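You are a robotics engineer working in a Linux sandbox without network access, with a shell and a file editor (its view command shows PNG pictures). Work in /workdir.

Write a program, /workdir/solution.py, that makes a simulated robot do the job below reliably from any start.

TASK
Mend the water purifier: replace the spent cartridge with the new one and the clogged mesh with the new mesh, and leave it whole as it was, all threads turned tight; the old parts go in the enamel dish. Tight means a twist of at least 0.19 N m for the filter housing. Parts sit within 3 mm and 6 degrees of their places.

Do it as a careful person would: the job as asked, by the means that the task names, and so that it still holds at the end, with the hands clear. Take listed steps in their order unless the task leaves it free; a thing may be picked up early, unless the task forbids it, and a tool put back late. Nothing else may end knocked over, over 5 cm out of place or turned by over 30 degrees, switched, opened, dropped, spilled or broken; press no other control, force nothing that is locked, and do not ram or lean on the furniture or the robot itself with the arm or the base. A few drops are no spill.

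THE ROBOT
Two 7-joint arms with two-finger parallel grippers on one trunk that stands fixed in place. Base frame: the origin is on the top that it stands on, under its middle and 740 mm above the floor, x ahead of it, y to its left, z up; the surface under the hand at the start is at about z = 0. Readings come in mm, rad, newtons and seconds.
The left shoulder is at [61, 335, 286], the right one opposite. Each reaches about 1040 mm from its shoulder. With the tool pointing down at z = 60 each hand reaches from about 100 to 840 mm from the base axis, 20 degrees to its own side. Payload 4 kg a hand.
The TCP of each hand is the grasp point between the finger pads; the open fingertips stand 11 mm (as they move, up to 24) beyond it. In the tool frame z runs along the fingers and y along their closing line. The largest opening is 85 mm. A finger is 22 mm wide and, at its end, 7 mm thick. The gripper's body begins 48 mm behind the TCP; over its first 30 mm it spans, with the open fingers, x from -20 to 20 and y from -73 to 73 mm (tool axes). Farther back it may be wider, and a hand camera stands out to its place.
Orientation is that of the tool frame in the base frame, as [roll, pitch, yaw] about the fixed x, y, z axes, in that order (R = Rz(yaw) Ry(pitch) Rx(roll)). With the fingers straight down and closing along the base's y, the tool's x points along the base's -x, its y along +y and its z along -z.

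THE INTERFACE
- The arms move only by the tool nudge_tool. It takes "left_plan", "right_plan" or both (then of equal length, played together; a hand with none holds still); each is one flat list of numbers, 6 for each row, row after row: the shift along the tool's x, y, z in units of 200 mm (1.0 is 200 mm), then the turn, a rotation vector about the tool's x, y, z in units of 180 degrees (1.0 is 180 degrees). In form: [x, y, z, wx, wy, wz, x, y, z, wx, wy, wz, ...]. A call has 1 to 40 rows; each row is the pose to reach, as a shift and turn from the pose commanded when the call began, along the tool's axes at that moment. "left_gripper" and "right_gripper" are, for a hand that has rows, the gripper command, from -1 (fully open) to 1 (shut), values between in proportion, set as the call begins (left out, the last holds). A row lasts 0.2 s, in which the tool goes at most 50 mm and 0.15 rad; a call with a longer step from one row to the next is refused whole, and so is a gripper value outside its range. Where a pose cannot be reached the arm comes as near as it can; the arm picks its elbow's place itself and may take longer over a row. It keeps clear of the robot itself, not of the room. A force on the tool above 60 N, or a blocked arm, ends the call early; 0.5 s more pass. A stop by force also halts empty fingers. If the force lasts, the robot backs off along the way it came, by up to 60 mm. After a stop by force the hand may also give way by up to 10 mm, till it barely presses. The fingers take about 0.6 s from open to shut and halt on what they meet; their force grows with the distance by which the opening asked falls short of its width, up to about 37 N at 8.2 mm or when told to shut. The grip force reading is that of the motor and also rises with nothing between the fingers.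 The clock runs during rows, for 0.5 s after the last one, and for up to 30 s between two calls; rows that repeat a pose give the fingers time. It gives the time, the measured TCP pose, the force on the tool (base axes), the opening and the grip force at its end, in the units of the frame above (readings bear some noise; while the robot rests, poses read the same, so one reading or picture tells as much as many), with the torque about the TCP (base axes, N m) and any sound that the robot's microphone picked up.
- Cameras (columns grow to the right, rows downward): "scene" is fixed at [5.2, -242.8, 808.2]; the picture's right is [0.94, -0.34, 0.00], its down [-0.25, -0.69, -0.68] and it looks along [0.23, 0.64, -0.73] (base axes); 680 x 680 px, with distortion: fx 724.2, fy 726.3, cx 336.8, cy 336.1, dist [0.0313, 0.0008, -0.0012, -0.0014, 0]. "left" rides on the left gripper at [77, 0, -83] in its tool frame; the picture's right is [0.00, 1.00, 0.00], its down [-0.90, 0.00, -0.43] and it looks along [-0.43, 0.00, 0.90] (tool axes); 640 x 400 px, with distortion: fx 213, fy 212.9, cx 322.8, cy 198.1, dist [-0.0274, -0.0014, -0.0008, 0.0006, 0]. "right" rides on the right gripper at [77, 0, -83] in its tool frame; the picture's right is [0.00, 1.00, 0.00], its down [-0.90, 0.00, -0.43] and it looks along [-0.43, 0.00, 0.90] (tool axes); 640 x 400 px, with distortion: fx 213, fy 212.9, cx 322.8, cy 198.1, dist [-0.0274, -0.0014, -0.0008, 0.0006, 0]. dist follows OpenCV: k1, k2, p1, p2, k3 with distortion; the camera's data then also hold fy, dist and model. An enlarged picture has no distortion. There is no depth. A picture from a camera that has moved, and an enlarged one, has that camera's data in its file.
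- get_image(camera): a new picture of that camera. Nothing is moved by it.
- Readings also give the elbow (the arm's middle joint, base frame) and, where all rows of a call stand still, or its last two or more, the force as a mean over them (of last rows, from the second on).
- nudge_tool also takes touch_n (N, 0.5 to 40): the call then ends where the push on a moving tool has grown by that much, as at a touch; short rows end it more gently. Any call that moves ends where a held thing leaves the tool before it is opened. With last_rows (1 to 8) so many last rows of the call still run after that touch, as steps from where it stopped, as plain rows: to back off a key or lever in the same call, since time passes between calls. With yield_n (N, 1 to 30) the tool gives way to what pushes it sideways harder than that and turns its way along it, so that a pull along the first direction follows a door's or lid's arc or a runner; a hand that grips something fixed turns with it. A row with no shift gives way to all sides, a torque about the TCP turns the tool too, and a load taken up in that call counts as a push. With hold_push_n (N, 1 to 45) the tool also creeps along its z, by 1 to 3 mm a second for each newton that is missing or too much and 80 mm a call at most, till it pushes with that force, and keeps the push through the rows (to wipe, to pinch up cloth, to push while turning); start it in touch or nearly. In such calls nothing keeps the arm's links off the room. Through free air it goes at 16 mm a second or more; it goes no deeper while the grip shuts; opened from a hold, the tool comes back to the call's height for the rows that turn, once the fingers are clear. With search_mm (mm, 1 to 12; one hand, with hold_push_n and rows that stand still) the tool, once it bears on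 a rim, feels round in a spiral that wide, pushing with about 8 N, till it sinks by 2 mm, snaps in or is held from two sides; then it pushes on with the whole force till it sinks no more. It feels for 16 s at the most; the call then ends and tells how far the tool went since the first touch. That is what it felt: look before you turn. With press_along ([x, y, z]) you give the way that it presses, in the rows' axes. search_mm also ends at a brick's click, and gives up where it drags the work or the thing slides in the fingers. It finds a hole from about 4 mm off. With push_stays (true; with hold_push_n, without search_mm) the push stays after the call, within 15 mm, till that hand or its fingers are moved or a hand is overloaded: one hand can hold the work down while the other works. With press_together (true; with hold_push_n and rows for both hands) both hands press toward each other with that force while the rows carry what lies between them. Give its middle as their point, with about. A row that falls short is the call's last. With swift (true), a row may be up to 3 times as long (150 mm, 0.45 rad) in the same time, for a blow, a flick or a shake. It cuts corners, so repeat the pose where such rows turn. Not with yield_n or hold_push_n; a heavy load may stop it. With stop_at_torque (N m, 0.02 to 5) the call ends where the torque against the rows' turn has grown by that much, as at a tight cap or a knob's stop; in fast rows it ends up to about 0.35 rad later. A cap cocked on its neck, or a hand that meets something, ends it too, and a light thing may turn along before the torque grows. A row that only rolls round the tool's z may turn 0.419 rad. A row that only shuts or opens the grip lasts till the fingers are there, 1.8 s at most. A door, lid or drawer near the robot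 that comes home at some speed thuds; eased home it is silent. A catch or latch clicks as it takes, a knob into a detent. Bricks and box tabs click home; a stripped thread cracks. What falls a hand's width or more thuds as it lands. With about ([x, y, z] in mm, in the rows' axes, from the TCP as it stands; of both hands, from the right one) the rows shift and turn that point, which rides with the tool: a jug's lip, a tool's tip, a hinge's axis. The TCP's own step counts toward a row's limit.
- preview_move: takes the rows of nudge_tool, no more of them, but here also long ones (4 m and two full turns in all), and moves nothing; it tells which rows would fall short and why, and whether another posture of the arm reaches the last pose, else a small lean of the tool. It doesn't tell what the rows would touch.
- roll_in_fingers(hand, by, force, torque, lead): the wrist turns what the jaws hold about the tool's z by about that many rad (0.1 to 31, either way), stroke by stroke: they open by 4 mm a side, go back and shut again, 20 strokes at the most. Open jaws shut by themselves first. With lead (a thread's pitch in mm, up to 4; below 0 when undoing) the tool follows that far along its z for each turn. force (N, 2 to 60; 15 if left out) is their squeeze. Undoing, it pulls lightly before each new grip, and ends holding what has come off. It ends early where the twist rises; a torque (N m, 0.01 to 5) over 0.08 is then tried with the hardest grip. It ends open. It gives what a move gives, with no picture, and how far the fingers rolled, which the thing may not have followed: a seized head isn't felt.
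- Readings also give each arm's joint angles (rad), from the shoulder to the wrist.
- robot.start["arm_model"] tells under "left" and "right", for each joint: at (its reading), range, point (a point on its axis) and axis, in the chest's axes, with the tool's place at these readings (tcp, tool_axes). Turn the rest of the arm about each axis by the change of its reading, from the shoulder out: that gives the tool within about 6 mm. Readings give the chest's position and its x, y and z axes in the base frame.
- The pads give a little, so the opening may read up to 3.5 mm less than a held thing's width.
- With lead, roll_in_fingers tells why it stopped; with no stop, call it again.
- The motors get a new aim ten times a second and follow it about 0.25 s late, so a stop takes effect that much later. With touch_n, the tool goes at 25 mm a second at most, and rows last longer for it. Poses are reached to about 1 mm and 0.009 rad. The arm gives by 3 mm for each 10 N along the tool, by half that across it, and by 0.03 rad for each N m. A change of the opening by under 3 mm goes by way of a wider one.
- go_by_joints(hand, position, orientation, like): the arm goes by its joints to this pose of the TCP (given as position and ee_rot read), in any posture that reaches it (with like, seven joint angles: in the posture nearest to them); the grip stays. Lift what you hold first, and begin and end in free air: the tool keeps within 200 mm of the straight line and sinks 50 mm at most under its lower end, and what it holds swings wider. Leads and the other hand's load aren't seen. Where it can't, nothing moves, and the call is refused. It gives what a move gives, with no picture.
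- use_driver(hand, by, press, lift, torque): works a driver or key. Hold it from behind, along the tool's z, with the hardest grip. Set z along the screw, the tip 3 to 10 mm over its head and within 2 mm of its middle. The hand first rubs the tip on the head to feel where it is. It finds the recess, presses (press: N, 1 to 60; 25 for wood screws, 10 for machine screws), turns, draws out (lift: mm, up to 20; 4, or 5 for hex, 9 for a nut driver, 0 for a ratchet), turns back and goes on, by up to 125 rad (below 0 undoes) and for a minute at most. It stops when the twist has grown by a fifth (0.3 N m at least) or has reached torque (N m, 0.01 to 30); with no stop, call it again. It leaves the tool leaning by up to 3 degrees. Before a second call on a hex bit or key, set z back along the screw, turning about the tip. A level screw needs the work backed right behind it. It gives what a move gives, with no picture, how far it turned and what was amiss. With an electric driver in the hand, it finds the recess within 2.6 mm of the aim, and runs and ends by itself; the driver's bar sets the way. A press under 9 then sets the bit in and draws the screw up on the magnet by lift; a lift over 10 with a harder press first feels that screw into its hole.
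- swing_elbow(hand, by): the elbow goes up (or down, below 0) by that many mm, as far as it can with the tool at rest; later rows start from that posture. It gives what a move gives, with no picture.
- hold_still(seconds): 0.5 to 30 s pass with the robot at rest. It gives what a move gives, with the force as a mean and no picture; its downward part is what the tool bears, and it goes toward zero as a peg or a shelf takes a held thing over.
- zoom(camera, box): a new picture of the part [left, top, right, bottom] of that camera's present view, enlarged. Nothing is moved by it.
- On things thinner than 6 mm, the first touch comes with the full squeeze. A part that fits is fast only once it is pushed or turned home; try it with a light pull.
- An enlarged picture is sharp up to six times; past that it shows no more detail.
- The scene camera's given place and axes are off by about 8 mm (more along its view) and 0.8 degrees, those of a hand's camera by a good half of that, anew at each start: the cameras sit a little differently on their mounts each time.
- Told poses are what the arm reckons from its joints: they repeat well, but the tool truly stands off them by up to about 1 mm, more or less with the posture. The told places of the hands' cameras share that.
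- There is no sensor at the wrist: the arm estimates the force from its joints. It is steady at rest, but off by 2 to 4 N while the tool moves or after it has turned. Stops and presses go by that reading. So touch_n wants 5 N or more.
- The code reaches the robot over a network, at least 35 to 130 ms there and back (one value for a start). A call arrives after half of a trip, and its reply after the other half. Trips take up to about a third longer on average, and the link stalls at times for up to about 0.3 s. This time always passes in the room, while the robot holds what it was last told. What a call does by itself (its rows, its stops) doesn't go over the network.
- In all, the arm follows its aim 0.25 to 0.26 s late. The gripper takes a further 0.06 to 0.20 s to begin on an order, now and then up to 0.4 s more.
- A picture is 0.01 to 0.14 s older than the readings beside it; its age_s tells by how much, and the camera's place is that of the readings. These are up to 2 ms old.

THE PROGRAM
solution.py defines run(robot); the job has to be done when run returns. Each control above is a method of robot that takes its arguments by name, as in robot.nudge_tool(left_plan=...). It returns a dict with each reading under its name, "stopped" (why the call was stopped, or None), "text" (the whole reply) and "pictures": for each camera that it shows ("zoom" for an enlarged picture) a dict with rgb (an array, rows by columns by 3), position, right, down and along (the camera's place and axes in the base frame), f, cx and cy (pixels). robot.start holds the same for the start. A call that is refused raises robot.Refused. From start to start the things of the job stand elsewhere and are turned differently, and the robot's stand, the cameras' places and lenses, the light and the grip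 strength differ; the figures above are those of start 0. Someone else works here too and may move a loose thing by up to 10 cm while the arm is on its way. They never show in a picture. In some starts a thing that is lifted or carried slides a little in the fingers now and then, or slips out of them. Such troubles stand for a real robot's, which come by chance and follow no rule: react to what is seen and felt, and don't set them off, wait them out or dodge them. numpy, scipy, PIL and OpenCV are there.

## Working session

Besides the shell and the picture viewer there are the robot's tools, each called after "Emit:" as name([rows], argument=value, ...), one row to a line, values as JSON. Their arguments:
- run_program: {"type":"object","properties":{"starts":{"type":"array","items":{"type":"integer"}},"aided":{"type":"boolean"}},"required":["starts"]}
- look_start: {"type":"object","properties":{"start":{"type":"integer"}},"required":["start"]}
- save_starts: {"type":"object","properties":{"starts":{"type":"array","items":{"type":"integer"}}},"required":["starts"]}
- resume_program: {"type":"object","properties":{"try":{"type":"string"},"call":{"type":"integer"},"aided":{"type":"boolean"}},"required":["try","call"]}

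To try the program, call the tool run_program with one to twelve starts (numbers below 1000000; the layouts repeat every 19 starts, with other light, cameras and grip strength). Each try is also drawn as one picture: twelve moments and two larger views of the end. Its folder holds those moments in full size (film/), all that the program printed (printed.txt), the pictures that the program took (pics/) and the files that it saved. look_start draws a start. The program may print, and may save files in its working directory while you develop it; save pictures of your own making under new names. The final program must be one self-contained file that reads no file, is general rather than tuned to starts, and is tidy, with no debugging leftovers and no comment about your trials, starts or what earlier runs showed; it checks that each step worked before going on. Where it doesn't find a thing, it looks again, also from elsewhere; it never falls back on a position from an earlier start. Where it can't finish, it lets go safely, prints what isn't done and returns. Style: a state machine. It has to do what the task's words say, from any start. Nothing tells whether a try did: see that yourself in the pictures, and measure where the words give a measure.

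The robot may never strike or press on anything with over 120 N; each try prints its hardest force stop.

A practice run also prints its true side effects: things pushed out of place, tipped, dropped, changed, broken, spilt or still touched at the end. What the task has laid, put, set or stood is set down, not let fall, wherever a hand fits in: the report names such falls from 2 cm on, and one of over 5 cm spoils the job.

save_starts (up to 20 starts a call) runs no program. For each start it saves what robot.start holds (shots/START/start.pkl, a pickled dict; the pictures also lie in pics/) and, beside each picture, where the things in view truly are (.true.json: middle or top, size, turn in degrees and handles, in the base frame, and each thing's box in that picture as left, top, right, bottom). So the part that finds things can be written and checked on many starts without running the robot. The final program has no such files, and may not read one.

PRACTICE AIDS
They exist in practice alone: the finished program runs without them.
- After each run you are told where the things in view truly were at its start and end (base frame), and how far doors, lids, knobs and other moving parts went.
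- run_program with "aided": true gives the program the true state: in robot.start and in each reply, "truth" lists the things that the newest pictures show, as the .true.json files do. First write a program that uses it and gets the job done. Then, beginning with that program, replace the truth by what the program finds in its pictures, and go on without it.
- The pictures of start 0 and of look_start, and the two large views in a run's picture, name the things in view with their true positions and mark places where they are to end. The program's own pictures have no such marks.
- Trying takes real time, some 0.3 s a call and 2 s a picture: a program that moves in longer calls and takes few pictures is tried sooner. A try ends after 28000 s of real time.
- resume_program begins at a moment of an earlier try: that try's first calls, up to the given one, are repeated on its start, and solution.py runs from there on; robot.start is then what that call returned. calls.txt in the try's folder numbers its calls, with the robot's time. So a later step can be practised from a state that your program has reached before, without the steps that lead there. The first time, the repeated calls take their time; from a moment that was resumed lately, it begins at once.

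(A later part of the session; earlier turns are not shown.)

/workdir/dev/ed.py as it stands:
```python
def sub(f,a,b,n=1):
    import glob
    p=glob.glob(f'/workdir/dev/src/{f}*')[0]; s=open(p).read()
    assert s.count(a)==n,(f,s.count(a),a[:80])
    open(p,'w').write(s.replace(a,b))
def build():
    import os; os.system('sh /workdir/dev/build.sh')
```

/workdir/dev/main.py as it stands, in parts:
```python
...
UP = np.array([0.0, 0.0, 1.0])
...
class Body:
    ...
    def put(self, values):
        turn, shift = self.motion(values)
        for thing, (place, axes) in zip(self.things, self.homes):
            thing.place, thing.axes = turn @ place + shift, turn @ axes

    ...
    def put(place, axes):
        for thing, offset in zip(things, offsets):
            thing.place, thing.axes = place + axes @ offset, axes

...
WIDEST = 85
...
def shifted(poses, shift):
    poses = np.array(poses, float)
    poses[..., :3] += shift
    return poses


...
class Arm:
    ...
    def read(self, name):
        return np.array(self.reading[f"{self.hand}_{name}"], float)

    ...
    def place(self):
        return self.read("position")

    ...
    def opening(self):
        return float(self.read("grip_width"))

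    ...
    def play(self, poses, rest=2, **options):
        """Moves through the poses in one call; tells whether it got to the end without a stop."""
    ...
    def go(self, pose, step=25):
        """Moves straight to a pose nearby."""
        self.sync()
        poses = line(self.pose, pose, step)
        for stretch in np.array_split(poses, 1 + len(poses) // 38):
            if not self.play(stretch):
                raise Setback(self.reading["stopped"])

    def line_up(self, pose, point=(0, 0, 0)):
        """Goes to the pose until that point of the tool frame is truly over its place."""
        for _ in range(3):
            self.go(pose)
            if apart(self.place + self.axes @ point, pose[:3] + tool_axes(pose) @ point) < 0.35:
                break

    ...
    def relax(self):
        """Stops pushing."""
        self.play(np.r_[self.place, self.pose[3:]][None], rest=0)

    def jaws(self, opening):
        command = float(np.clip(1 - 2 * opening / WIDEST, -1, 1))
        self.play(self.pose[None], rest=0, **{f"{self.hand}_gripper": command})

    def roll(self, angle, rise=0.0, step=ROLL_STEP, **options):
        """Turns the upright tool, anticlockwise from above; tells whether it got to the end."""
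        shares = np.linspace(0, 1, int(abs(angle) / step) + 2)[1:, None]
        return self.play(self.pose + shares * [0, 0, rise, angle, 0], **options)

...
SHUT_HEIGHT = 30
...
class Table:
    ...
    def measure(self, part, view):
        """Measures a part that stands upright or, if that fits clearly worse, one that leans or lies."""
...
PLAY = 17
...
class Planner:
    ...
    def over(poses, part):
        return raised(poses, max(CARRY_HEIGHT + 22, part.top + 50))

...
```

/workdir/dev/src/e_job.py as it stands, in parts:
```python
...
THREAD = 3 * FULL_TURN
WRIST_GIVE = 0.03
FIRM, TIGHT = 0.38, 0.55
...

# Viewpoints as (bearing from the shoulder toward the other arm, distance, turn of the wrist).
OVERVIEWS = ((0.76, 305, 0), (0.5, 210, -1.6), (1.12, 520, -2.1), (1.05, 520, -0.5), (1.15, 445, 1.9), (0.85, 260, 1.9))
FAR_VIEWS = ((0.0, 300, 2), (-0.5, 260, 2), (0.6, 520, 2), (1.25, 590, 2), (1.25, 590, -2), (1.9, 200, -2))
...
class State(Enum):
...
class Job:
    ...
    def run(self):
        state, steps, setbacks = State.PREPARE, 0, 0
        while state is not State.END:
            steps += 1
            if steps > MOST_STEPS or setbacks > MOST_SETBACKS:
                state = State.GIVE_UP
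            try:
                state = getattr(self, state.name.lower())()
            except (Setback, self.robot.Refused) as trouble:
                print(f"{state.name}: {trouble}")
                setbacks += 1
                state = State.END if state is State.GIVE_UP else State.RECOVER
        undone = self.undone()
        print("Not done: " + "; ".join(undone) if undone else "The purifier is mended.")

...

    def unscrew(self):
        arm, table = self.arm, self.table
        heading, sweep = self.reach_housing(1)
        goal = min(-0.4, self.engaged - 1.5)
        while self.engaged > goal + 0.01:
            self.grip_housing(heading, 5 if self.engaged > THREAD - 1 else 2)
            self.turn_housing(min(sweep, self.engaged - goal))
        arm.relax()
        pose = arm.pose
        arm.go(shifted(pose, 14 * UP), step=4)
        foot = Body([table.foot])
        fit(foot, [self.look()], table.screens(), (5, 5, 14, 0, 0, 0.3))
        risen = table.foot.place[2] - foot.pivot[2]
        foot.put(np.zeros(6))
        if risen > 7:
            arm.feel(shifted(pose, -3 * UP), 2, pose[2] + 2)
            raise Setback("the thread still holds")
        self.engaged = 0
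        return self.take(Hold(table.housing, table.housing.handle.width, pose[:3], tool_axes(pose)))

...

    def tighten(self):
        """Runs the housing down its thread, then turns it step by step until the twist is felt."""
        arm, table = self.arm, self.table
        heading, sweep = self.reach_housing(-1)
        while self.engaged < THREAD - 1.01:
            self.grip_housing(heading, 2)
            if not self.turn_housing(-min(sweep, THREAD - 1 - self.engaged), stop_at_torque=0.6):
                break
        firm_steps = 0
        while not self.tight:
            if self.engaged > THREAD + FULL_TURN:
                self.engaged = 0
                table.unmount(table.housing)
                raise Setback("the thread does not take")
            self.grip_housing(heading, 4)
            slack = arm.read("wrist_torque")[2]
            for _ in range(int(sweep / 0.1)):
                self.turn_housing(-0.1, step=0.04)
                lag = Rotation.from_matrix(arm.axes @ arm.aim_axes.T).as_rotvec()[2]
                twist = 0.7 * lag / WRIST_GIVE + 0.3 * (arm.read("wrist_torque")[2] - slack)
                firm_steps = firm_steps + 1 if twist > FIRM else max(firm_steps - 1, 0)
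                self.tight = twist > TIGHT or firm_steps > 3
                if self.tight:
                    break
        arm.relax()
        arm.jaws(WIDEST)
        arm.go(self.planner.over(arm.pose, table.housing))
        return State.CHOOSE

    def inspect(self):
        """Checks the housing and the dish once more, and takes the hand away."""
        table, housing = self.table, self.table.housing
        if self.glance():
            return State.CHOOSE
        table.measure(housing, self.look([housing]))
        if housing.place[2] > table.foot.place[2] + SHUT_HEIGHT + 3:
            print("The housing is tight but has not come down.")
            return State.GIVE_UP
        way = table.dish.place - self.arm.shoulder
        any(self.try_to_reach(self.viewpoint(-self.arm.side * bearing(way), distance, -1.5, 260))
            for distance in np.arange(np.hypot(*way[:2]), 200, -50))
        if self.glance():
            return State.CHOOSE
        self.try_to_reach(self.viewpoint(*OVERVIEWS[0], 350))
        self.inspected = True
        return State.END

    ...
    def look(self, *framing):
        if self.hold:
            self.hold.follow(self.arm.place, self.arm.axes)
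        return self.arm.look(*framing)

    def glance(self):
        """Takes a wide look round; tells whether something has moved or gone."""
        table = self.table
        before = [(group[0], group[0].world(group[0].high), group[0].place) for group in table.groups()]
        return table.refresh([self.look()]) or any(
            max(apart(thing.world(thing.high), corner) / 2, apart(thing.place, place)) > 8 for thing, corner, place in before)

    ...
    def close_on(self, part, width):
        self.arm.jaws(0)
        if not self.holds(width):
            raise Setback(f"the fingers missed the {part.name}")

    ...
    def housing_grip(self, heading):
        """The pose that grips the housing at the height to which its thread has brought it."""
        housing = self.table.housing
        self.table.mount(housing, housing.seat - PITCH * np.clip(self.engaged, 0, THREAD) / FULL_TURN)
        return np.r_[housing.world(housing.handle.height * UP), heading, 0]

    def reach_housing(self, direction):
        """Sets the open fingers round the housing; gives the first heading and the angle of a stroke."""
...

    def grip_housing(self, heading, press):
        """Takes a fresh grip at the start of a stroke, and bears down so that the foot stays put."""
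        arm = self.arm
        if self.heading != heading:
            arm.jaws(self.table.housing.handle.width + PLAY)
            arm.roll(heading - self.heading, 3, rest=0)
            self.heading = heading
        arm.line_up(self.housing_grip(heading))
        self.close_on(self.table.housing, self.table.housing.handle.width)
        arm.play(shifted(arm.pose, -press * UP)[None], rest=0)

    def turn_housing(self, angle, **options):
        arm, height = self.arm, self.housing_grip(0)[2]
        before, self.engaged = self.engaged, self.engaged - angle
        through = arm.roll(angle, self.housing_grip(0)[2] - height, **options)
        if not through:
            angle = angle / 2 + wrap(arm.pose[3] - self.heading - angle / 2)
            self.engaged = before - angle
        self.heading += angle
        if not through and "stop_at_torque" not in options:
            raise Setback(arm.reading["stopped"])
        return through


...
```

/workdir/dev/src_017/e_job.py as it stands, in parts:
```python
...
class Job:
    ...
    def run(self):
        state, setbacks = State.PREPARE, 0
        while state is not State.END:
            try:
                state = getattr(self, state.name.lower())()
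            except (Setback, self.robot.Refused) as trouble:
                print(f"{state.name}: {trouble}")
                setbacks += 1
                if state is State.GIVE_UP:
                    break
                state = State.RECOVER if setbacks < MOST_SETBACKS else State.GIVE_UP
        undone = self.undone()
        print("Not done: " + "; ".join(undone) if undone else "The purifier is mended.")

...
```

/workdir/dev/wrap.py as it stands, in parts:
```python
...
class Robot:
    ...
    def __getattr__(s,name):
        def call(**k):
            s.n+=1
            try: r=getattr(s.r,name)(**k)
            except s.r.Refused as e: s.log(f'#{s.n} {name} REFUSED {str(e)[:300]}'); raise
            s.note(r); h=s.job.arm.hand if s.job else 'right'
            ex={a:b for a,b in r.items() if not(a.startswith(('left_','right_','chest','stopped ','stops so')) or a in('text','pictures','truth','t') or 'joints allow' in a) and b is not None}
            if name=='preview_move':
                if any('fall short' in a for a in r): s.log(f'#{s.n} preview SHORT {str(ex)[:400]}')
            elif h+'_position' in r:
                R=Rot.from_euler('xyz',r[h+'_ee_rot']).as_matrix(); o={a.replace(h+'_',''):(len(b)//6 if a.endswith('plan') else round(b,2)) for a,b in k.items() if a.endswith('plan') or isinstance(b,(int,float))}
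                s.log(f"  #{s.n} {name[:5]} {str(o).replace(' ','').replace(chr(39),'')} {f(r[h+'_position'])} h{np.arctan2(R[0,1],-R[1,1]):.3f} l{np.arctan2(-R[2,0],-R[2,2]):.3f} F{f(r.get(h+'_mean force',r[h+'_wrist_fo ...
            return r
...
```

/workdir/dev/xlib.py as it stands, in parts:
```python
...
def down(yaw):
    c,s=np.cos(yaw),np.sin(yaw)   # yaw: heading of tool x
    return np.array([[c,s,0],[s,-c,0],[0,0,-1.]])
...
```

Emit:
run_program(starts=[107,113,104,8], aided=true)

```text
start 107: the program ran to its end; ended at 244 s after 162 calls; force stops 0; side effects: none; picture: runs/020_start107/film.png
truly, at the start (base frame, mm): purifier foot middle [244.0, 47.0, 56.0], turned -151.0 degrees; cartridge middle [60.0, -129.0, 55.0], turned -128.0 degrees; mesh middle [20.0, -231.0, 40.0], turned 26.0 degrees; filter housing middle [261.0, 58.0, 92.0], turned -151.0 degrees; enamel dish top [390.0, 229.0, 4.0], turned -140.0 degrees; water purifier leaflet middle [422.0, -115.0, 133.0], turned -139.0 degrees; enamel dish middle [390.0, 229.0, 15.0], turned -140.0 degrees; blue tray middle [99.0, -106.0, 6.0], turned -135.0 degrees
truly, at the end (base frame, mm): purifier foot middle [245.0, 49.0, 56.0], turned -151.0 degrees; cartridge middle [60.0, -129.0, 55.0], turned -128.0 degrees; mesh middle [20.0, -231.0, 40.0], turned 26.0 degrees; filter housing middle [262.0, 60.0, 92.0], turned -151.0 degrees; enamel dish top [390.0, 229.0, 4.0], turned -140.0 degrees; water purifier leaflet middle [422.0, -115.0, 133.0], turned -139.0 degrees; enamel dish middle [390.0, 229.0, 15.0], turned -140.0 degrees; blue tray middle [99.0, -106.0, 6.0], turned -135.0 degrees

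start 113: the program ran to its end; ended at 246 s after 162 calls; force stops 0; side effects: none; picture: runs/020_start113/film.png
truly, at the start (base frame, mm): purifier foot middle [211.0, 213.0, 56.0], turned -149.0 degrees; cartridge middle [115.0, -184.0, 51.0], turned -153.0 degrees; mesh middle [40.0, -109.0, 40.0], turned 38.0 degrees; filter housing middle [228.0, 224.0, 92.0], turned -149.0 degrees; enamel dish top [460.0, 298.0, 4.0], turned -122.0 degrees; water purifier leaflet middle [517.0, -34.0, 133.0], turned -143.0 degrees; enamel dish middle [460.0, 298.0, 15.0], turned -122.0 degrees; blue tray middle [170.0, -35.0, 6.0], turned -135.0 degrees
truly, at the end (base frame, mm): purifier foot middle [212.0, 215.0, 56.0], turned -152.0 degrees; cartridge middle [115.0, -184.0, 51.0], turned -153.0 degrees; mesh middle [40.0, -109.0, 40.0], turned 38.0 degrees; filter housing middle [229.0, 226.0, 92.0], turned -152.0 degrees; enamel dish top [460.0, 298.0, 4.0], turned -122.0 degrees; enamel dish middle [460.0, 298.0, 15.0], turned -122.0 degrees; blue tray middle [170.0, -35.0, 6.0], turned -135.0 degrees; water purifier leaflet middle [517.0, -34.0, 133.0], turned -143.0 degrees

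start 104: the program ran to its end; ended at 240 s after 157 calls; force stops 0; side effects: none; picture: runs/020_start104/film.png
truly, at the start (base frame, mm): purifier foot middle [189.0, 105.0, 56.0], turned -150.0 degrees; cartridge middle [261.0, -32.0, 51.0], turned 90.0 degrees; mesh middle [112.0, -169.0, 44.0], turned -171.0 degrees; filter housing middle [205.0, 116.0, 92.0], turned -150.0 degrees; enamel dish top [415.0, 215.0, 4.0], turned -154.0 degrees; water purifier leaflet middle [431.0, -95.0, 133.0], turned -137.0 degrees; enamel dish middle [415.0, 215.0, 15.0], turned -154.0 degrees
truly, at the end (base frame, mm): purifier foot middle [189.0, 107.0, 56.0], turned -150.0 degrees; cartridge middle [261.0, -32.0, 51.0], turned 90.0 degrees; mesh middle [112.0, -169.0, 44.0], turned -171.0 degrees; filter housing middle [206.0, 118.0, 92.0], turned -150.0 degrees; enamel dish top [415.0, 215.0, 4.0], turned -154.0 degrees; enamel dish middle [415.0, 215.0, 15.0], turned -154.0 degrees; water purifier leaflet middle [431.0, -95.0, 133.0], turned -137.0 degrees; blue tray middle [84.0, -131.0, 6.0], turned -121.0 degrees

start 8: the program ran to its end; ended at 256 s after 161 calls; force stops 0; side effects: none; picture: runs/020_start8/film.png
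truly, at the start (base frame, mm): purifier foot middle [222.0, 56.0, 56.0], turned -80.0 degrees; cartridge middle [276.0, -168.0, 55.0], turned 52.0 degrees; mesh middle [148.0, -118.0, 40.0], turned -74.0 degrees; filter housing middle [217.0, 76.0, 92.0], turned -80.0 degrees; enamel dish top [286.0, 292.0, 4.0], turned -88.0 degrees; water purifier leaflet middle [515.0, 64.0, 133.0], turned -95.0 degrees; blue tray middle [306.0, -152.0, 6.0], turned -89.0 degrees; enamel dish middle [286.0, 292.0, 15.0], turned -88.0 degrees
truly, at the end (base frame, mm): purifier foot middle [219.0, 57.0, 56.0], turned -84.0 degrees; cartridge middle [276.0, -168.0, 55.0], turned 52.0 degrees; mesh middle [148.0, -118.0, 40.0], turned -74.0 degrees; filter housing middle [216.0, 77.0, 92.0], turned -84.0 degrees; enamel dish top [286.0, 292.0, 4.0], turned -88.0 degrees; enamel dish middle [286.0, 292.0, 15.0], turned -88.0 degrees; water purifier leaflet middle [515.0, 64.0, 133.0], turned -95.0 degrees; blue tray middle [306.0, -152.0, 6.0], turned -89.0 degrees
```

```bash
cd /workdir; for s in 107 113 104 8; do echo == $s; grep -E ' (T0|T1|TT) ' runs/020_start$s/log.txt | cut -c1-260; done; grep -A12 'TT 5' runs/020_start113/log.txt | cut -c1-160
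```

```text
== 107
  139 T0 housing yaw -151.0 z 92.0 foot -151.0 [244.0, 47.0, 56.0] gf 0.0{'name': 'filter housing', 'centre': [261.0, 58.0, 92.0], 'size': [60.0, 60.0, 124.0], 'yaw': -151.0, 'tilt': 0, 'foot_top_z': [30.0, 154.0], 'n': 63}
  148 T1 housing yaw -86.0 z 93.0 foot -151.0 [244.0, 47.0, 56.0] gf 23.2
  156 TT 0 lag 0.23 dT 0.11 | spring 0.00 dT 0.02 Fz 8.0 housing yaw -95.0 z 93.0 foot -151.0 [244.0, 47.0, 56.0] gf 0.0
  167 TT 1 lag -0.07 dT 0.06 | spring 0.00 dT -0.02 Fz 9.0 housing yaw -103.0 z 93.0 foot -151.0 [244.0, 47.0, 56.0] gf 0.1
  177 TT 2 lag 0.17 dT 0.11 | spring 0.00 dT 0.04 Fz 7.5 housing yaw -112.0 z 92.0 foot -151.0 [244.0, 48.0, 56.0] gf 0.0
  185 TT 3 lag -0.03 dT 0.22 | spring 0.00 dT 0.04 Fz 8.4 housing yaw -120.0 z 92.0 foot -151.0 [245.0, 48.0, 56.0] gf 0.0
  195 TT 4 lag 0.23 dT 0.16 | spring 0.00 dT 0.14 Fz 8.2 housing yaw -129.0 z 92.0 foot -151.0 [245.0, 48.0, 56.0] gf 0.0
  206 TT 5 lag 0.30 dT 0.07 | spring -0.07 dT 0.28 Fz 8.7 housing yaw -136.0 z 92.0 foot -151.0 [245.0, 48.0, 56.0] gf 0.0
  215 TT 6 lag 0.43 dT 0.10 | spring -0.00 dT 0.30 Fz 11.0 housing yaw -144.0 z 92.0 foot -151.0 [245.0, 49.0, 56.0] gf 0.1
  223 TT 7 lag 0.60 dT 0.49 | spring 0.00 dT 0.38 Fz 6.3 housing yaw -148.0 z 92.0 foot -151.0 [245.0, 49.0, 56.0] gf 0.0
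  234 TT 8 lag 0.43 dT 0.22 | spring -0.00 dT 0.19 Fz 6.4 housing yaw -151.0 z 92.0 foot -151.0 [245.0, 49.0, 56.0] gf 0.1
  242 TT 9 lag 0.17 dT 0.27 | spring 0.00 dT 0.19 Fz 5.5 housing yaw -151.0 z 92.0 foot -151.0 [245.0, 49.0, 56.0] gf 0.1
== 113
  137 T0 housing yaw -149.0 z 92.0 foot -149.0 [211.0, 213.0, 56.0] gf 0.0{'name': 'filter housing', 'centre': [228.0, 224.0, 92.0], 'size': [60.0, 60.0, 124.0], 'yaw': -149.0, 'tilt': 0, 'foot_top_z': [30.0, 154.0], 'n': 60}
  148 T1 housing yaw -80.0 z 93.0 foot -149.0 [212.0, 213.0, 56.0] gf 31.0
  156 TT 0 lag 0.16 dT 0.08 | spring 0.00 dT 0.12 Fz 17.5 housing yaw -87.0 z 93.0 foot -149.0 [212.0, 213.0, 56.0] gf 0.2
  167 TT 1 lag 0.06 dT 0.06 | spring 0.00 dT 0.00 Fz 10.5 housing yaw -95.0 z 93.0 foot -149.0 [212.0, 213.0, 56.0] gf 0.1
  177 TT 2 lag 0.03 dT 0.22 | spring 0.00 dT 0.10 Fz 8.1 housing yaw -104.0 z 93.0 foot -149.0 [212.0, 213.0, 56.0] gf 0.0
  186 TT 3 lag 0.23 dT 0.32 | spring 0.00 dT 0.26 Fz 8.2 housing yaw -112.0 z 92.0 foot -149.0 [212.0, 213.0, 56.0] gf 0.0
  196 TT 4 lag 0.03 dT 0.02 | spring 0.00 dT 0.04 Fz 8.3 housing yaw -120.0 z 92.0 foot -149.0 [212.0, 214.0, 56.0] gf 0.2
  204 TT 5 lag 0.19 dT 0.00 | spring 0.00 dT 0.18 Fz 10.6 housing yaw -129.0 z 92.0 foot -149.0 [212.0, 214.0, 56.0] gf 0.1
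  214 TT 6 lag 0.23 dT 0.30 | spring -0.03 dT 0.22 Fz 8.4 housing yaw -137.0 z 92.0 foot -149.0 [212.0, 214.0, 56.0] gf 0.0
  224 TT 7 lag 0.46 dT 0.22 | spring 0.00 dT 0.32 Fz 9.9 housing yaw -144.0 z 92.0 foot -149.0 [212.0, 214.0, 56.0] gf 0.1
  233 TT 8 lag 0.83 dT 0.62 | spring -0.03 dT 0.85 Fz 8.3 housing yaw -149.0 z 92.0 foot -149.0 [212.0, 215.0, 56.0] gf 0.2
  244 TT 9 lag 0.99 dT 0.88 | spring -0.07 dT 0.73 Fz 7.3 housing yaw -152.0 z 92.0 foot -152.0 [212.0, 215.0, 56.0] gf 0.1
== 104
  141 T0 housing yaw -150.0 z 92.0 foot -150.0 [189.0, 105.0, 56.0] gf 0.0{'name': 'filter housing', 'centre': [205.0, 116.0, 92.0], 'size': [60.0, 60.0, 124.0], 'yaw': -150.0, 'tilt': 0, 'foot_top_z': [30.0, 154.0], 'n': 63}
  150 T1 housing yaw -82.0 z 93.0 foot -150.0 [189.0, 105.0, 56.0] gf 20.8
  158 TT 0 lag 0.23 dT 0.04 | spring 0.00 dT 0.11 Fz 11.6 housing yaw -88.0 z 93.0 foot -150.0 [189.0, 105.0, 56.0] gf 0.1
  166 TT 1 lag -0.01 dT -0.07 | spring 0.00 dT 0.02 Fz 9.7 housing yaw -96.0 z 93.0 foot -150.0 [189.0, 105.0, 56.0] gf 0.1
  174 TT 2 lag 0.06 dT -0.04 | spring 0.00 dT -0.02 Fz 8.2 housing yaw -105.0 z 93.0 foot -150.0 [189.0, 106.0, 56.0] gf 0.1
  185 TT 3 lag 0.06 dT -0.02 | spring 0.00 dT 0.07 Fz 9.2 housing yaw -113.0 z 92.0 foot -150.0 [189.0, 106.0, 56.0] gf 0.1
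  193 TT 4 lag 0.16 dT 0.05 | spring 0.00 dT 0.05 Fz 7.3 housing yaw -121.0 z 92.0 foot -150.0 [189.0, 106.0, 56.0] gf 0.1
  201 TT 5 lag 0.33 dT 0.22 | spring 0.00 dT 0.21 Fz 8.6 housing yaw -130.0 z 92.0 foot -150.0 [189.0, 106.0, 56.0] gf 0.1
  209 TT 6 lag 0.23 dT 0.29 | spring 0.00 dT 0.22 Fz 8.5 housing yaw -138.0 z 92.0 foot -150.0 [189.0, 106.0, 56.0] gf 0.1
  217 TT 7 lag 0.53 dT 0.48 | spring 0.00 dT 0.39 Fz 7.8 housing yaw -144.0 z 92.0 foot -150.0 [189.0, 107.0, 56.0] gf 0.0
  227 TT 8 lag 0.49 dT 0.40 | spring -0.07 dT 0.38 Fz 7.8 housing yaw -150.0 z 92.0 foot -150.0 [189.0, 107.0, 56.0] gf 0.1
  238 TT 9 lag 0.53 dT 0.74 | spring 0.00 dT 0.58 Fz 5.4 housing yaw -150.0 z 92.0 foot -150.0 [189.0, 107.0, 56.0] gf 0.1
== 8
  145 T0 housing yaw -80.0 z 92.0 foot -80.0 [222.0, 56.0, 56.0] gf 0.0{'name': 'filter housing', 'centre': [217.0, 76.0, 92.0], 'size': [60.0, 60.0, 124.0], 'yaw': -80.0, 'tilt': 0, 'foot_top_z': [30.0, 154.0], 'n': 63}
  154 T1 housing yaw -11.0 z 93.0 foot -79.0 [222.0, 56.0, 56.0] gf 35.5
  163 TT 0 lag -0.01 dT 0.17 | spring 0.00 dT 0.16 Fz 22.6 housing yaw -18.0 z 93.0 foot -79.0 [222.0, 56.0, 56.0] gf 0.2
  174 TT 1 lag 0.06 dT -0.01 | spring 0.00 dT 0.04 Fz 13.7 housing yaw -27.0 z 93.0 foot -79.0 [222.0, 56.0, 56.0] gf 0.1
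  184 TT 2 lag 0.16 dT -0.14 | spring 0.00 dT -0.02 Fz 11.2 housing yaw -35.0 z 93.0 foot -79.0 [222.0, 56.0, 56.0] gf 0.0
  193 TT 3 lag 0.06 dT -0.03 | spring 0.00 dT 0.02 Fz 9.3 housing yaw -44.0 z 92.0 foot -79.0 [222.0, 56.0, 56.0] gf 0.0
  203 TT 4 lag 0.03 dT 0.09 | spring 0.00 dT 0.08 Fz 11.8 housing yaw -53.0 z 92.0 foot -79.0 [222.0, 56.0, 56.0] gf 0.0
  214 TT 5 lag 0.39 dT 0.04 | spring 0.00 dT 0.08 Fz 10.5 housing yaw -60.0 z 92.0 foot -79.0 [222.0, 56.0, 56.0] gf 0.0
  222 TT 6 lag 0.29 dT 0.13 | spring -0.00 dT 0.27 Fz 10.8 housing yaw -69.0 z 92.0 foot -80.0 [222.0, 56.0, 56.0] gf 0.0
  233 TT 7 lag 0.46 dT 0.16 | spring 0.00 dT 0.40 Fz 10.7 housing yaw -76.0 z 92.0 foot -80.0 [222.0, 56.0, 56.0] gf 0.1
  242 TT 8 lag 0.76 dT 0.62 | spring -0.07 dT 0.84 Fz 10.4 housing yaw -82.0 z 92.0 foot -82.0 [221.0, 57.0, 56.0] gf 0.0
  253 TT 9 lag 0.83 dT 0.61 | spring 0.00 dT 0.58 Fz 10.0 housing yaw -84.0 z 92.0 foot -84.0 [219.0, 57.0, 56.0] gf 0.0
  204 TT 5 lag 0.19 dT 0.00 | spring 0.00 dT 0.18 Fz 10.6 housing yaw -129.0 z 92.0 foot -149.0 [212.0, 214.0, 56.0] gf 0.1
  205   #124 nudge {plan:1,gripper:-0.81} [227.6,225.7,131.1] h3.081 l-0.000 F[0.7,0.6,-0.5] Tz0.13 w77.5 q3 -0.10 
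  205   #125 nudge {plan:1} [227.2,224.3,128.7] h-3.060 l-0.000 F[0.5,1.2,2.0] Tz0.19 w77.5 q3 -0.14 
  207   #126 nudge {plan:3} [227.5,223.2,129.5] h-3.062 l-0.002 F[-0.1,-0.3,0.4] Tz0.29 w77.5 q3 -0.13 
  208   #127 nudge {plan:3} [227.6,224.2,130.2] h-3.052 l-0.003 F[-0.2,0.3,0.5] Tz0.29 w77.5 q3 -0.14 
  209   #128 nudge {plan:3} [228.6,223.9,130.4] h-3.052 l-0.002 F[-0.3,1.3,1.2] Tz0.14 w77.5 q3 -0.14 
  211   #129 nudge {plan:1,gripper:1.0} [228.5,225.4,131.4] h-3.053 l-0.000 F[0.4,2.7,0.4] Tz0.29 w59.5 q3 -0.14 
  211   #130 nudge {plan:1} [228.5,225.5,131.3] h-3.052 l-0.000 F[0.4,1.3,7.9] Tz0.26 w59.8 q3 -0.14 
  213   #131 nudge {plan:5} [228.5,225.5,131.3] h3.088 l-0.000 F[-0.1,1.1,8.4] Tz0.56 w59.8 q3 -0.11 
  214   #132 nudge {plan:1,gripper:-0.81} [228.5,225.6,131.2] h3.089 l-0.000 F[-0.3,-0.4,-0.4] Tz0.34 w77.2 q3 -0.11 
  214 TT 6 lag 0.23 dT 0.30 | spring -0.03 dT 0.22 Fz 8.4 housing yaw -137.0 z 92.0 foot -149.0 [212.0, 214.0, 56.0] gf 0.0
  215   #134 nudge {plan:1,gripper:-0.81} [228.5,225.6,131.3] h3.087 l-0.000 F[-0.6,0.3,0.3] Tz0.35 w77.2 q3 -0.11 
  216   #135 nudge {plan:1} [228.1,223.0,128.4] h-3.053 l0.002 F[0.2,1.3,0.9] Tz0.22 w77.2 q3 -0.15 
```

```bash
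cd /workdir/dev
cat ed.py; cat > /tmp/m.py <<'EOF'
from ed import *
s=open('src/e_job.py').read()
def between(a,b): 
    i=s.index(a); return s[i:s.index(b,i)]
sub('e_', between('WRIST_GIVE = 0.03','\n# Viewpoints as'), '''RUNNING_TWIST, TIGHT_TWIST = 0.12, 0.19
MOST_SETBACKS = 25
MOST_SECONDS = 4500
''')
sub('e_', between('        state, steps, setbacks = State.PREPARE','            try:'), '''        state, setbacks = State.PREPARE, 0
        while state is not State.END:
            if setbacks > MOST_SETBACKS or self.arm.reading["t"] > MOST_SECONDS:
                state = State.GIVE_UP
''')
sub('e_', between('    def unscrew(self):','        arm.relax()'), '''    def unscrew(self):
        """Eases the housing loose, runs it up its thread, and lifts it if the foot stays down."""
        arm, table = self.arm, self.table
        heading, sweep = self.reach_housing(1)
        self.tight = False
        for _ in range(6):
            if self.engaged > THREAD - 0.5 and self.feel_twist(heading, 0.3) > RUNNING_TWIST:
                self.engaged = THREAD - 0.3
        goal = min(-0.4, self.engaged - 1.5)
        while self.engaged > goal + 0.01:
            self.grip_housing(heading)
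            self.turn_housing(min(sweep, self.engaged - goal))
''')
sub('e_', between('    def tighten(self):','        way = table.dish.place - self.arm.shoulder'), '''    def tighten(self):
        """Runs the housing down its thread, then goes on in short strokes until their twists show it tight."""
        arm, table, housing = self.arm, self.table, self.table.housing
        heading, sweep = self.reach_housing(-1)
        free, hardest, excess = True, 0, 0
        while excess < 0.65 and self.engaged < THREAD + np.pi:
            if free and self.engaged < THREAD - 0.9:
                self.grip_housing(heading)
                free = self.turn_housing(-min(sweep, THREAD - 0.8 - self.engaged), stop_at_torque=0.6)
            else:
                twist = self.feel_twist(heading, -0.15)
                hardest, excess = max(hardest, twist), max(excess + twist - RUNNING_TWIST, 0)
                free = excess == 0
        print(f"The housing took a twist of {hardest:.2f} N m.")
        self.tight, self.engaged = hardest > TIGHT_TWIST, min(self.engaged, THREAD)
        arm.jaws(WIDEST)
        arm.go(self.planner.over(arm.pose, housing))
        return State.INSPECT

    def inspect(self):
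        """Checks the housing and the dish once more, and takes the hand away."""
        table, housing = self.table, self.table.housing
        if self.glance():
            return State.CHOOSE
        table.measure(housing, self.look([housing]))
        if housing.place[2] > table.foot.place[2] + SHUT_HEIGHT + 3:
            print("The housing has not come down: it is set on afresh.")
            self.part, self.due = housing, True
            return State.UNSCREW
''')
sub('e_', between('    def grip_housing(self, heading, press):','    def turn_housing('), '''    def grip_housing(self, heading):
        """Takes a fresh grip at the start of a stroke, and bears down a little so that the foot stays put."""
        arm = self.arm
        if self.heading != heading:
            arm.jaws(self.table.housing.handle.width + PLAY)
            arm.roll(heading - self.heading, 3, rest=0)
            self.heading = heading
        arm.line_up(self.housing_grip(heading))
        self.close_on(self.table.housing, self.table.housing.handle.width)
        arm.play(shifted(arm.pose, -3 * UP)[None], rest=0)

    def feel_twist(self, heading, angle):
        """Makes a short stroke; its twist is what the torque loses when the resting hand lets go."""
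        self.grip_housing(heading)
        self.turn_housing(angle, step=0.05)
        loaded = self.arm.read("wrist_torque")[2]
        self.arm.jaws(self.table.housing.handle.width + PLAY)
        return np.sign(angle) * (self.arm.read("wrist_torque")[2] - loaded)

''')
build()
EOF
python - < /tmp/m.py; sed -i "s/ w{r\[h+'_grip_width'\]} q3/ w{r[h+'_grip_width']} g{r[h+'_gripper_force']:.0f} q3/" wrap.py; grep -n "gripper_force" wrap.py | cut -c1-80; cat drops.sh sum.sh
```

```text
def sub(f,a,b,n=1):
    import glob
    p=glob.glob(f'/workdir/dev/src/{f}*')[0]; s=open(p).read()
    assert s.count(a)==n,(f,s.count(a),a[:80])
    open(p,'w').write(s.replace(a,b))
def build():
    import os; os.system('sh /workdir/dev/build.sh')
26:                s.log(f"  #{s.n} {name[:5]} {str(o).replace(' ','').replace(c
#!/bin/sh
for d in $(ls -d /workdir/runs/$1_start${2:-*} | sort -V); do echo "--- $(basename $d)"; awk '/!!|== SURVEY [a-z]/{n=3} /CRASH/{c=1} c||/ END /||/GIVE_UP|REFUSED|== SHOVE/{print;next} n>0&&/!!|SEARCH|PLAN/&&!/SETBACK the held/{print; if(/PLAN deliver finalTrue/)n=0}' $d/log.txt | sed 's/SEARCH //; s/ views to//' | cut -c1-${4:-150} | head -${3:-24}; done
#!/bin/sh
# summary of a batch: sum.sh 017
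for d in $(ls -d /workdir/runs/$1_start* | sort -V); do echo "--- $(basename $d): $(grep -E 'END|CRASH' $d/log.txt | cut -c1-200) previews short: $(grep -c 'preview SHORT' $d/log.txt)"; grep -E '!!|REFUSED' $d/log.txt | cut -c1-130; grep -A30 CRASH $d/log.txt | tail -6; done
```

```bash
cd /workdir; grep -vE '^ *[0-9]+   #' runs/019_start110/log.txt | grep -E 'retainer|==|SETBACK|REFUSED|PLAN|END' | cut -c1-170 | awk 'NR>20' | head -120
```

```text
  290 s39 measure v032 q0.79 d[0.4,-0.1,0.6] retainer [182.4,117.0,121.6] ax[0.000,0.000,1.000] err[-1.6,-1.0,-0.4] tilt0
  302 == CARRY retainer (after call 154, real 605s cpu 93s 305MB)
  302 s40 measure_hold v033 q0.79 d[-0.2,-0.7,-0.2] retainer [182.3,118.0,157.8] ax[0.020,0.002,1.000] err[-1.5,-1.0,-0.2] tilt1
  302 PLAN deliver finalFalse tilt0.00 cost4.2 [74.08,189.01,29.40,0.39,-0.02]
  304 !! SETBACK the retainer has slipped out
  304 == RECOVER retainer (after call 157, real 609s cpu 93s 305MB)
  308 == SURVEY retainer (after call 160, real 611s cpu 93s 305MB)
  318 s41 SEARCH 3 views to v036 q[0.59,0.38] 8s retainer [-14.5,215.8,14.7] ax[0.370,-0.444,-0.816] err[0.8,-4.2,-1.7] tilt180
  318 == FETCH clogged mesh (after call 169, real 630s cpu 99s 305MB)
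  318 PLAN grip h71 dinf lean0.0 cost0.2 [181.48,117.48,101.00,2.16,0.00]
  344 == CARRY clogged mesh (after call 182, real 652s cpu 100s 305MB)
  344 PLAN deliver finalTrue tilt0.00 cost0.3 [234.76,299.48,76.29,0.59,0.01]
  348 == SET_DOWN clogged mesh (after call 187, real 662s cpu 102s 305MB)
  364 == FETCH spent cartridge (after call 198, real 678s cpu 103s 305MB)
  364 PLAN grip h82 dinf lean0.25 cost1.1 [181.64,117.58,112.00,1.37,0.25]
  368 s65 refresh v045 q0.37 d[3.8,-0.7,0.0] retainer [-10.7,215.2,14.7] ax[0.367,-0.446,-0.816] err[4.6,-4.9,-1.7] tilt180
  368 == SURVEY spent cartridge (after call 202, real 684s cpu 103s 305MB)
  376 s66 SEARCH 3 views to v048 q[0.59,0.47] 5s retainer [-14.1,215.6,15.8] ax[0.096,0.569,-0.816] err[-1.2,4.7,-0.6] tilt180
  376 s70 refresh v048 q0.66 d[-0.1,-0.3,0.0] retainer [-14.1,215.3,15.8] ax[0.094,0.570,-0.816] err[-1.3,4.4,-0.6] tilt180
  376 == FETCH spent cartridge (after call 211, real 697s cpu 109s 305MB)
  376 PLAN grip h82 dinf lean0.25 cost1.1 [181.76,116.91,112.00,1.37,0.25]
  385 s76 refresh v049 q0.32 d[1.6,0.9,0.0] retainer [-12.5,216.2,15.8] ax[0.097,0.569,-0.816] err[0.3,5.4,-0.6] tilt180
  385 == SURVEY spent cartridge (after call 215, real 703s cpu 109s 305MB)
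  394 s77 SEARCH 3 views to v052 q[0.60,0.47] 4s retainer [-14.4,215.2,15.0] ax[0.303,0.416,-0.857] err[0.3,3.0,-1.7] tilt180
  394 == FETCH spent cartridge (after call 224, real 714s cpu 114s 305MB)
  394 PLAN grip h82 dinf lean0.25 cost1.1 [181.68,116.92,112.00,1.37,0.25]
  417 == CARRY spent cartridge (after call 237, real 730s cpu 114s 305MB)
  417 PLAN deliver finalTrue tilt0.00 cost1.0 [215.34,376.32,85.19,4.91,0.25]
  424 == SET_DOWN spent cartridge (after call 243, real 739s cpu 115s 305MB)
  436 == FETCH new cartridge (after call 253, real 754s cpu 116s 305MB)
  436 PLAN grip h82 dinf lean0.0 cost0.0 [307.23,150.89,82.00,1.18,0.00]
  442 s97 refresh v061 q0.34 d[0.6,0.3,0.0] retainer [-13.9,215.6,15.0] ax[0.302,0.417,-0.857] err[0.9,3.3,-1.7] tilt180
  442 == SURVEY new cartridge (after call 257, real 760s cpu 116s 305MB)
  453 s99 SEARCH 3 views to v064 q[0.62,0.48] 4s retainer [-14.3,215.8,14.2] ax[0.434,-0.296,-0.851] err[1.6,-2.9,-2.5] tilt180
  453 == FETCH new cartridge (after call 266, real 774s cpu 121s 305MB)
  453 PLAN grip h82 dinf lean0.0 cost0.0 [306.22,150.75,82.00,1.18,0.00]
  479 !! SETBACK the held thing left the tool
  479 == RECOVER new cartridge (after call 282, real 791s cpu 122s 305MB)
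  484 == SURVEY new cartridge (after call 285, real 794s cpu 122s 305MB)
  499 == FETCH new cartridge (after call 299, real 816s cpu 128s 305MB)
  499 PLAN grip h46 dinf lean-1.25 cost8.4 [266.02,212.39,28.46,2.51,0.32]
  534 == CARRY new cartridge (after call 312, real 846s cpu 135s 332MB)
  534 PLAN deliver finalFalse tilt0.00 cost7.9 [102.99,206.95,50.51,2.95,-1.24]
  542 == SET_DOWN new cartridge (after call 318, real 857s cpu 136s 332MB)
  554 == FETCH new cartridge (after call 327, real 870s cpu 136s 332MB)
  554 PLAN grip h82 dinf lean0.25 cost0.1 [93.43,208.47,81.90,5.89,0.25]
  568 s131 refresh v079 q0.43 d[1.8,-1.5,0.0] retainer [-12.5,214.3,14.2] ax[0.434,-0.297,-0.851] err[3.4,-4.4,-2.5] tilt180
  583 == CARRY new cartridge (after call 342, real 894s cpu 137s 332MB)
  583 PLAN deliver finalTrue tilt0.00 cost0.0 [181.70,117.61,111.66,1.37,0.25]
  587 s138 refresh v083 q0.38 d[1.2,0.3,0.0] retainer [-11.3,214.6,14.2] ax[0.434,-0.296,-0.851] err[4.6,-4.1,-2.5] tilt180
  587 == SET_DOWN new cartridge (after call 348, real 905s cpu 138s 332MB)
  601 == FETCH new mesh (after call 359, real 922s cpu 139s 332MB)
  601 PLAN grip h71 dinf lean0.0 cost0.0 [302.83,25.70,71.00,0.79,0.00]
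  605 s147 refresh v088 q0.37 d[-0.1,0.9,0.0] retainer [-11.4,215.5,14.2] ax[0.435,-0.295,-0.851] err[4.5,-3.2,-2.5] tilt180
  620 == CARRY new mesh (after call 372, real 948s cpu 140s 332MB)
  620 PLAN deliver finalTrue tilt0.00 cost0.0 [182.45,117.93,102.18,1.37,0.01]
  623 s153 refresh v092 q0.35 d[-1.6,-1.2,0.0] retainer [-13.1,214.2,14.2] ax[0.434,-0.296,-0.851] err[2.9,-4.4,-2.5] tilt180
  623 == SURVEY new mesh (after call 377, real 955s cpu 141s 332MB)
  633 s155 SEARCH 3 views to v095 q[0.62,0.43] 6s retainer [-14.2,216.4,15.3] ax[-0.313,-0.442,-0.841] err[-5.1,-3.6,-1.2] tilt180
  633 s157 refresh v095 q0.71 d[0.4,0.6,0.0] retainer [-13.8,217.0,15.3] ax[-0.313,-0.442,-0.841] err[-4.6,-3.0,-1.2] tilt180
  633 == CARRY new mesh (after call 386, real 974s cpu 146s 332MB)
  633 PLAN deliver finalTrue tilt0.00 cost0.0 [182.72,117.38,101.99,1.37,0.00]
  641 s162 refresh v098 q0.44 d[-2.4,0.7,0.0] retainer [-16.2,217.7,15.3] ax[-0.313,-0.442,-0.841] err[-7.1,-2.3,-1.2] tilt180
  641 == SET_DOWN new mesh (after call 392, real 988s cpu 147s 332MB)
  664 == FETCH retainer (after call 404, real 1024s cpu 148s 332MB)
  664 PLAN grip h2.7 dinf lean-2.0 cost9.4 [-22.58,208.77,27.89,-2.19,0.57]
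  674 #416 go_by_joints REFUSED it found no way there; nothing moved
  675 s169 refresh v103 q0.41 d[3.7,-0.7,0.0] retainer [-12.5,217.0,15.3] ax[-0.313,-0.442,-0.841] err[-3.3,-3.0,-1.2] tilt180
  675 s171 measure v104 q0.31 d[-1.9,0.2,-1.0] retainer [-12.8,216.0,17.2] ax[-0.305,-0.412,-0.859] err[-3.5,-3.7,0.5] tilt180
  675 !! SETBACK the retainer is not where it was
  675 == RECOVER retainer (after call 419, real 1057s cpu 151s 332MB)
  680 == SURVEY retainer (after call 422, real 1061s cpu 151s 332MB)
  685 #425 go_by_joints REFUSED it found no way there; nothing moved
  694 s172 SEARCH 3 views to v107 q[0.61,0.44] 6s retainer [-14.2,215.8,16.7] ax[0.093,-0.582,-0.808] err[-1.3,-5.4,0.4] tilt180
  694 == FETCH retainer (after call 433, real 1083s cpu 156s 332MB)
  694 PLAN grip h2.7 dinf lean2.25 cost10.0 [-13.37,210.85,27.44,1.73,-0.26]
  706 s176 measure v109 q0.74 d[-0.4,0.3,-2.0] retainer [-14.0,216.7,18.6] ax[0.105,-0.391,-0.914] err[-1.1,-2.8,1.4] tilt180
  718 !! DROP retainer on
  720 !! SETBACK the held thing left the tool
  720 == RECOVER retainer (after call 446, real 1118s cpu 158s 332MB)
  725 == SURVEY retainer (after call 449, real 1126s cpu 158s 332MB)
  734 s177 SEARCH 3 views to v112 q[0.59,0.47] 5s retainer [-26.9,215.5,15.6] ax[0.054,-0.633,-0.772] err[-1.4,-6.2,-0.4] tilt180
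  734 == FETCH retainer (after call 458, real 1144s cpu 163s 332MB)
  734 PLAN grip h2.7 dinf lean2.25 cost9.8 [-26.54,210.99,27.10,1.66,-0.20]
  746 s180 measure v114 q0.74 d[-0.9,0.6,-3.3] retainer [-26.5,216.9,18.7] ax[0.087,-0.435,-0.896] err[-0.7,-3.1,1.7] tilt180
  759 == CARRY retainer (after call 469, real 1165s cpu 165s 332MB)
  759 s181 measure_hold v115 q0.82 d[0.4,-1.4,-3.5] retainer [-27.9,214.3,176.9] ax[0.030,-0.092,-0.995] err[-0.7,-1.6,-2.1] tilt179
  759 PLAN deliver finalFalse tilt-2.13 cost9.2 [332.78,68.84,31.98,5.30,0.49]
  766 s182 measure_hold v116 q0.80 d[0.1,2.5,0.6] retainer [328.2,73.9,178.2] ax[-0.461,0.676,-0.575] err[-1.9,0.0,-1.0] tilt128
  766 == SET_DOWN retainer (after call 475, real 1174s cpu 165s 332MB)
  770 s184 measure_hold v118 q0.82 d[0.5,-0.4,-0.9] retainer [330.1,75.9,34.3] ax[-0.471,0.708,-0.526] err[-2.2,1.2,-1.4] tilt125
  774 s185 measure_hold v119 q0.85 d[-0.5,0.5,1.1] retainer [330.4,74.3,20.8] ax[-0.456,0.699,-0.550] err[-1.7,-0.4,-1.1] tilt125
  777 == SURVEY retainer (after call 483, real 1185s cpu 166s 332MB)
  793 s186 SEARCH 4 views to v123 q[0.68,0.82] 5s retainer [300.1,68.9,21.1] ax[0.311,0.788,-0.531] err[-3.1,0.0,-0.7] tilt122
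  793 == FETCH retainer (after call 496, real 1205s cpu 172s 332MB)
  793 PLAN grip h2.7 dinf lean-1.5 cost8.4 [303.09,76.53,27.71,1.19,0.63]
  804 s196 measure v125 q0.73 d[0.9,-1.9,0.0] retainer [301.7,67.8,20.3] ax[0.264,0.812,-0.521] err[-1.9,-0.9,-1.4] tilt122
  818 == CARRY retainer (after call 507, real 1226s cpu 174s 332MB)
  818 s197 measure_hold v126 q0.53 d[0.4,-1.0,1.0] retainer [299.8,67.3,179.0] ax[0.264,0.808,-0.526] err[-1.8,-2.4,-0.8] tilt125
  818 PLAN deliver finalFalse tilt0.50 cost9.5 [355.56,19.55,19.24,5.30,-1.00]
  828 s198 measure_hold v127 q0.74 d[-3.9,2.1,-1.1] retainer [313.2,81.0,170.7] ax[0.305,-0.455,0.836] err[-1.0,-1.1,-0.8] tilt33
  828 == SET_DOWN retainer (after call 514, real 1244s cpu 175s 332MB)
  832 s201 measure_hold v129 q0.75 d[-0.2,-0.2,-0.1] retainer [361.7,12.4,24.4] ax[0.264,-0.398,0.878] err[-0.9,-0.2,-0.7] tilt29
  839 s202 measure_hold v130 q0.71 d[0.2,0.2,-0.2] retainer [361.0,14.0,14.6] ax[0.265,-0.399,0.878] err[-1.6,-0.6,-0.5] tilt29
  843 == SURVEY retainer (after call 525, real 1266s cpu 175s 332MB)
  866 s203 SEARCH 4 views to v134 q[0.70,0.66] 5s retainer [364.4,8.1,0.0] ax[0.000,0.000,1.000] err[-1.6,0.1,0.0] tilt0
  866 == FETCH retainer (after call 540, real 1293s cpu 182s 332MB)
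  866 PLAN grip h12 dinf lean0.0 cost0.3 [364.38,8.06,29.60,2.95,0.00]
  884 s210 measure v136 q0.70 d[-0.4,-0.7,-0.3] retainer [364.0,7.4,-0.3] ax[0.000,0.000,1.000] err[-2.0,-0.6,-0.3] tilt0
  899 == CARRY retainer (after call 555, real 1325s cpu 182s 332MB)
  899 s211 measure_hold v137 q0.76 d[-0.3,-0.5,0.6] retainer [364.4,6.6,157.7] ax[0.002,-0.011,1.000] err[-1.6,-0.5,-1.3] tilt1
  899 PLAN deliver finalTrue tilt0.00 cost0.0 [183.20,119.43,152.73,1.37,0.00]
  903 s212 measure_hold v138 q0.77 d[-1.2,-0.4,-0.7] retainer [171.0,64.3,157.5] ax[-0.010,0.008,1.000] err[-1.1,-0.6,-0.5] tilt1
  903 == SET_DOWN retainer (after call 561, real 1334s cpu 183s 332MB)
  907 s216 measure_hold v141 q0.77 d[0.1,-0.2,-0.2] retainer [182.5,117.5,138.5] ax[-0.008,-0.010,1.000] err[-1.6,-0.5,-0.5] tilt1
  910 s217 measure_hold v142 q0.76 d[0.0,-0.0,-0.1] retainer [182.3,117.8,122.0] ax[-0.004,0.007,1.000] err[-1.8,-0.1,0.0] tilt0
  914 s218 measure v143 q0.79 d[-0.2,0.1,-0.6] retainer [182.1,118.0,121.5] ax[0.000,0.000,1.000] err[-1.9,-0.0,-0.5] tilt0
  914 == FETCH filter housing (after call 570, real 1357s cpu 183s 332MB)
  914 PLAN grip h100 dinf lean0.0 cost0.0 [361.82,-152.46,99.92,0.59,0.00]
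  920 == SURVEY filter housing (after call 575, real 1369s cpu 184s 332MB)
```

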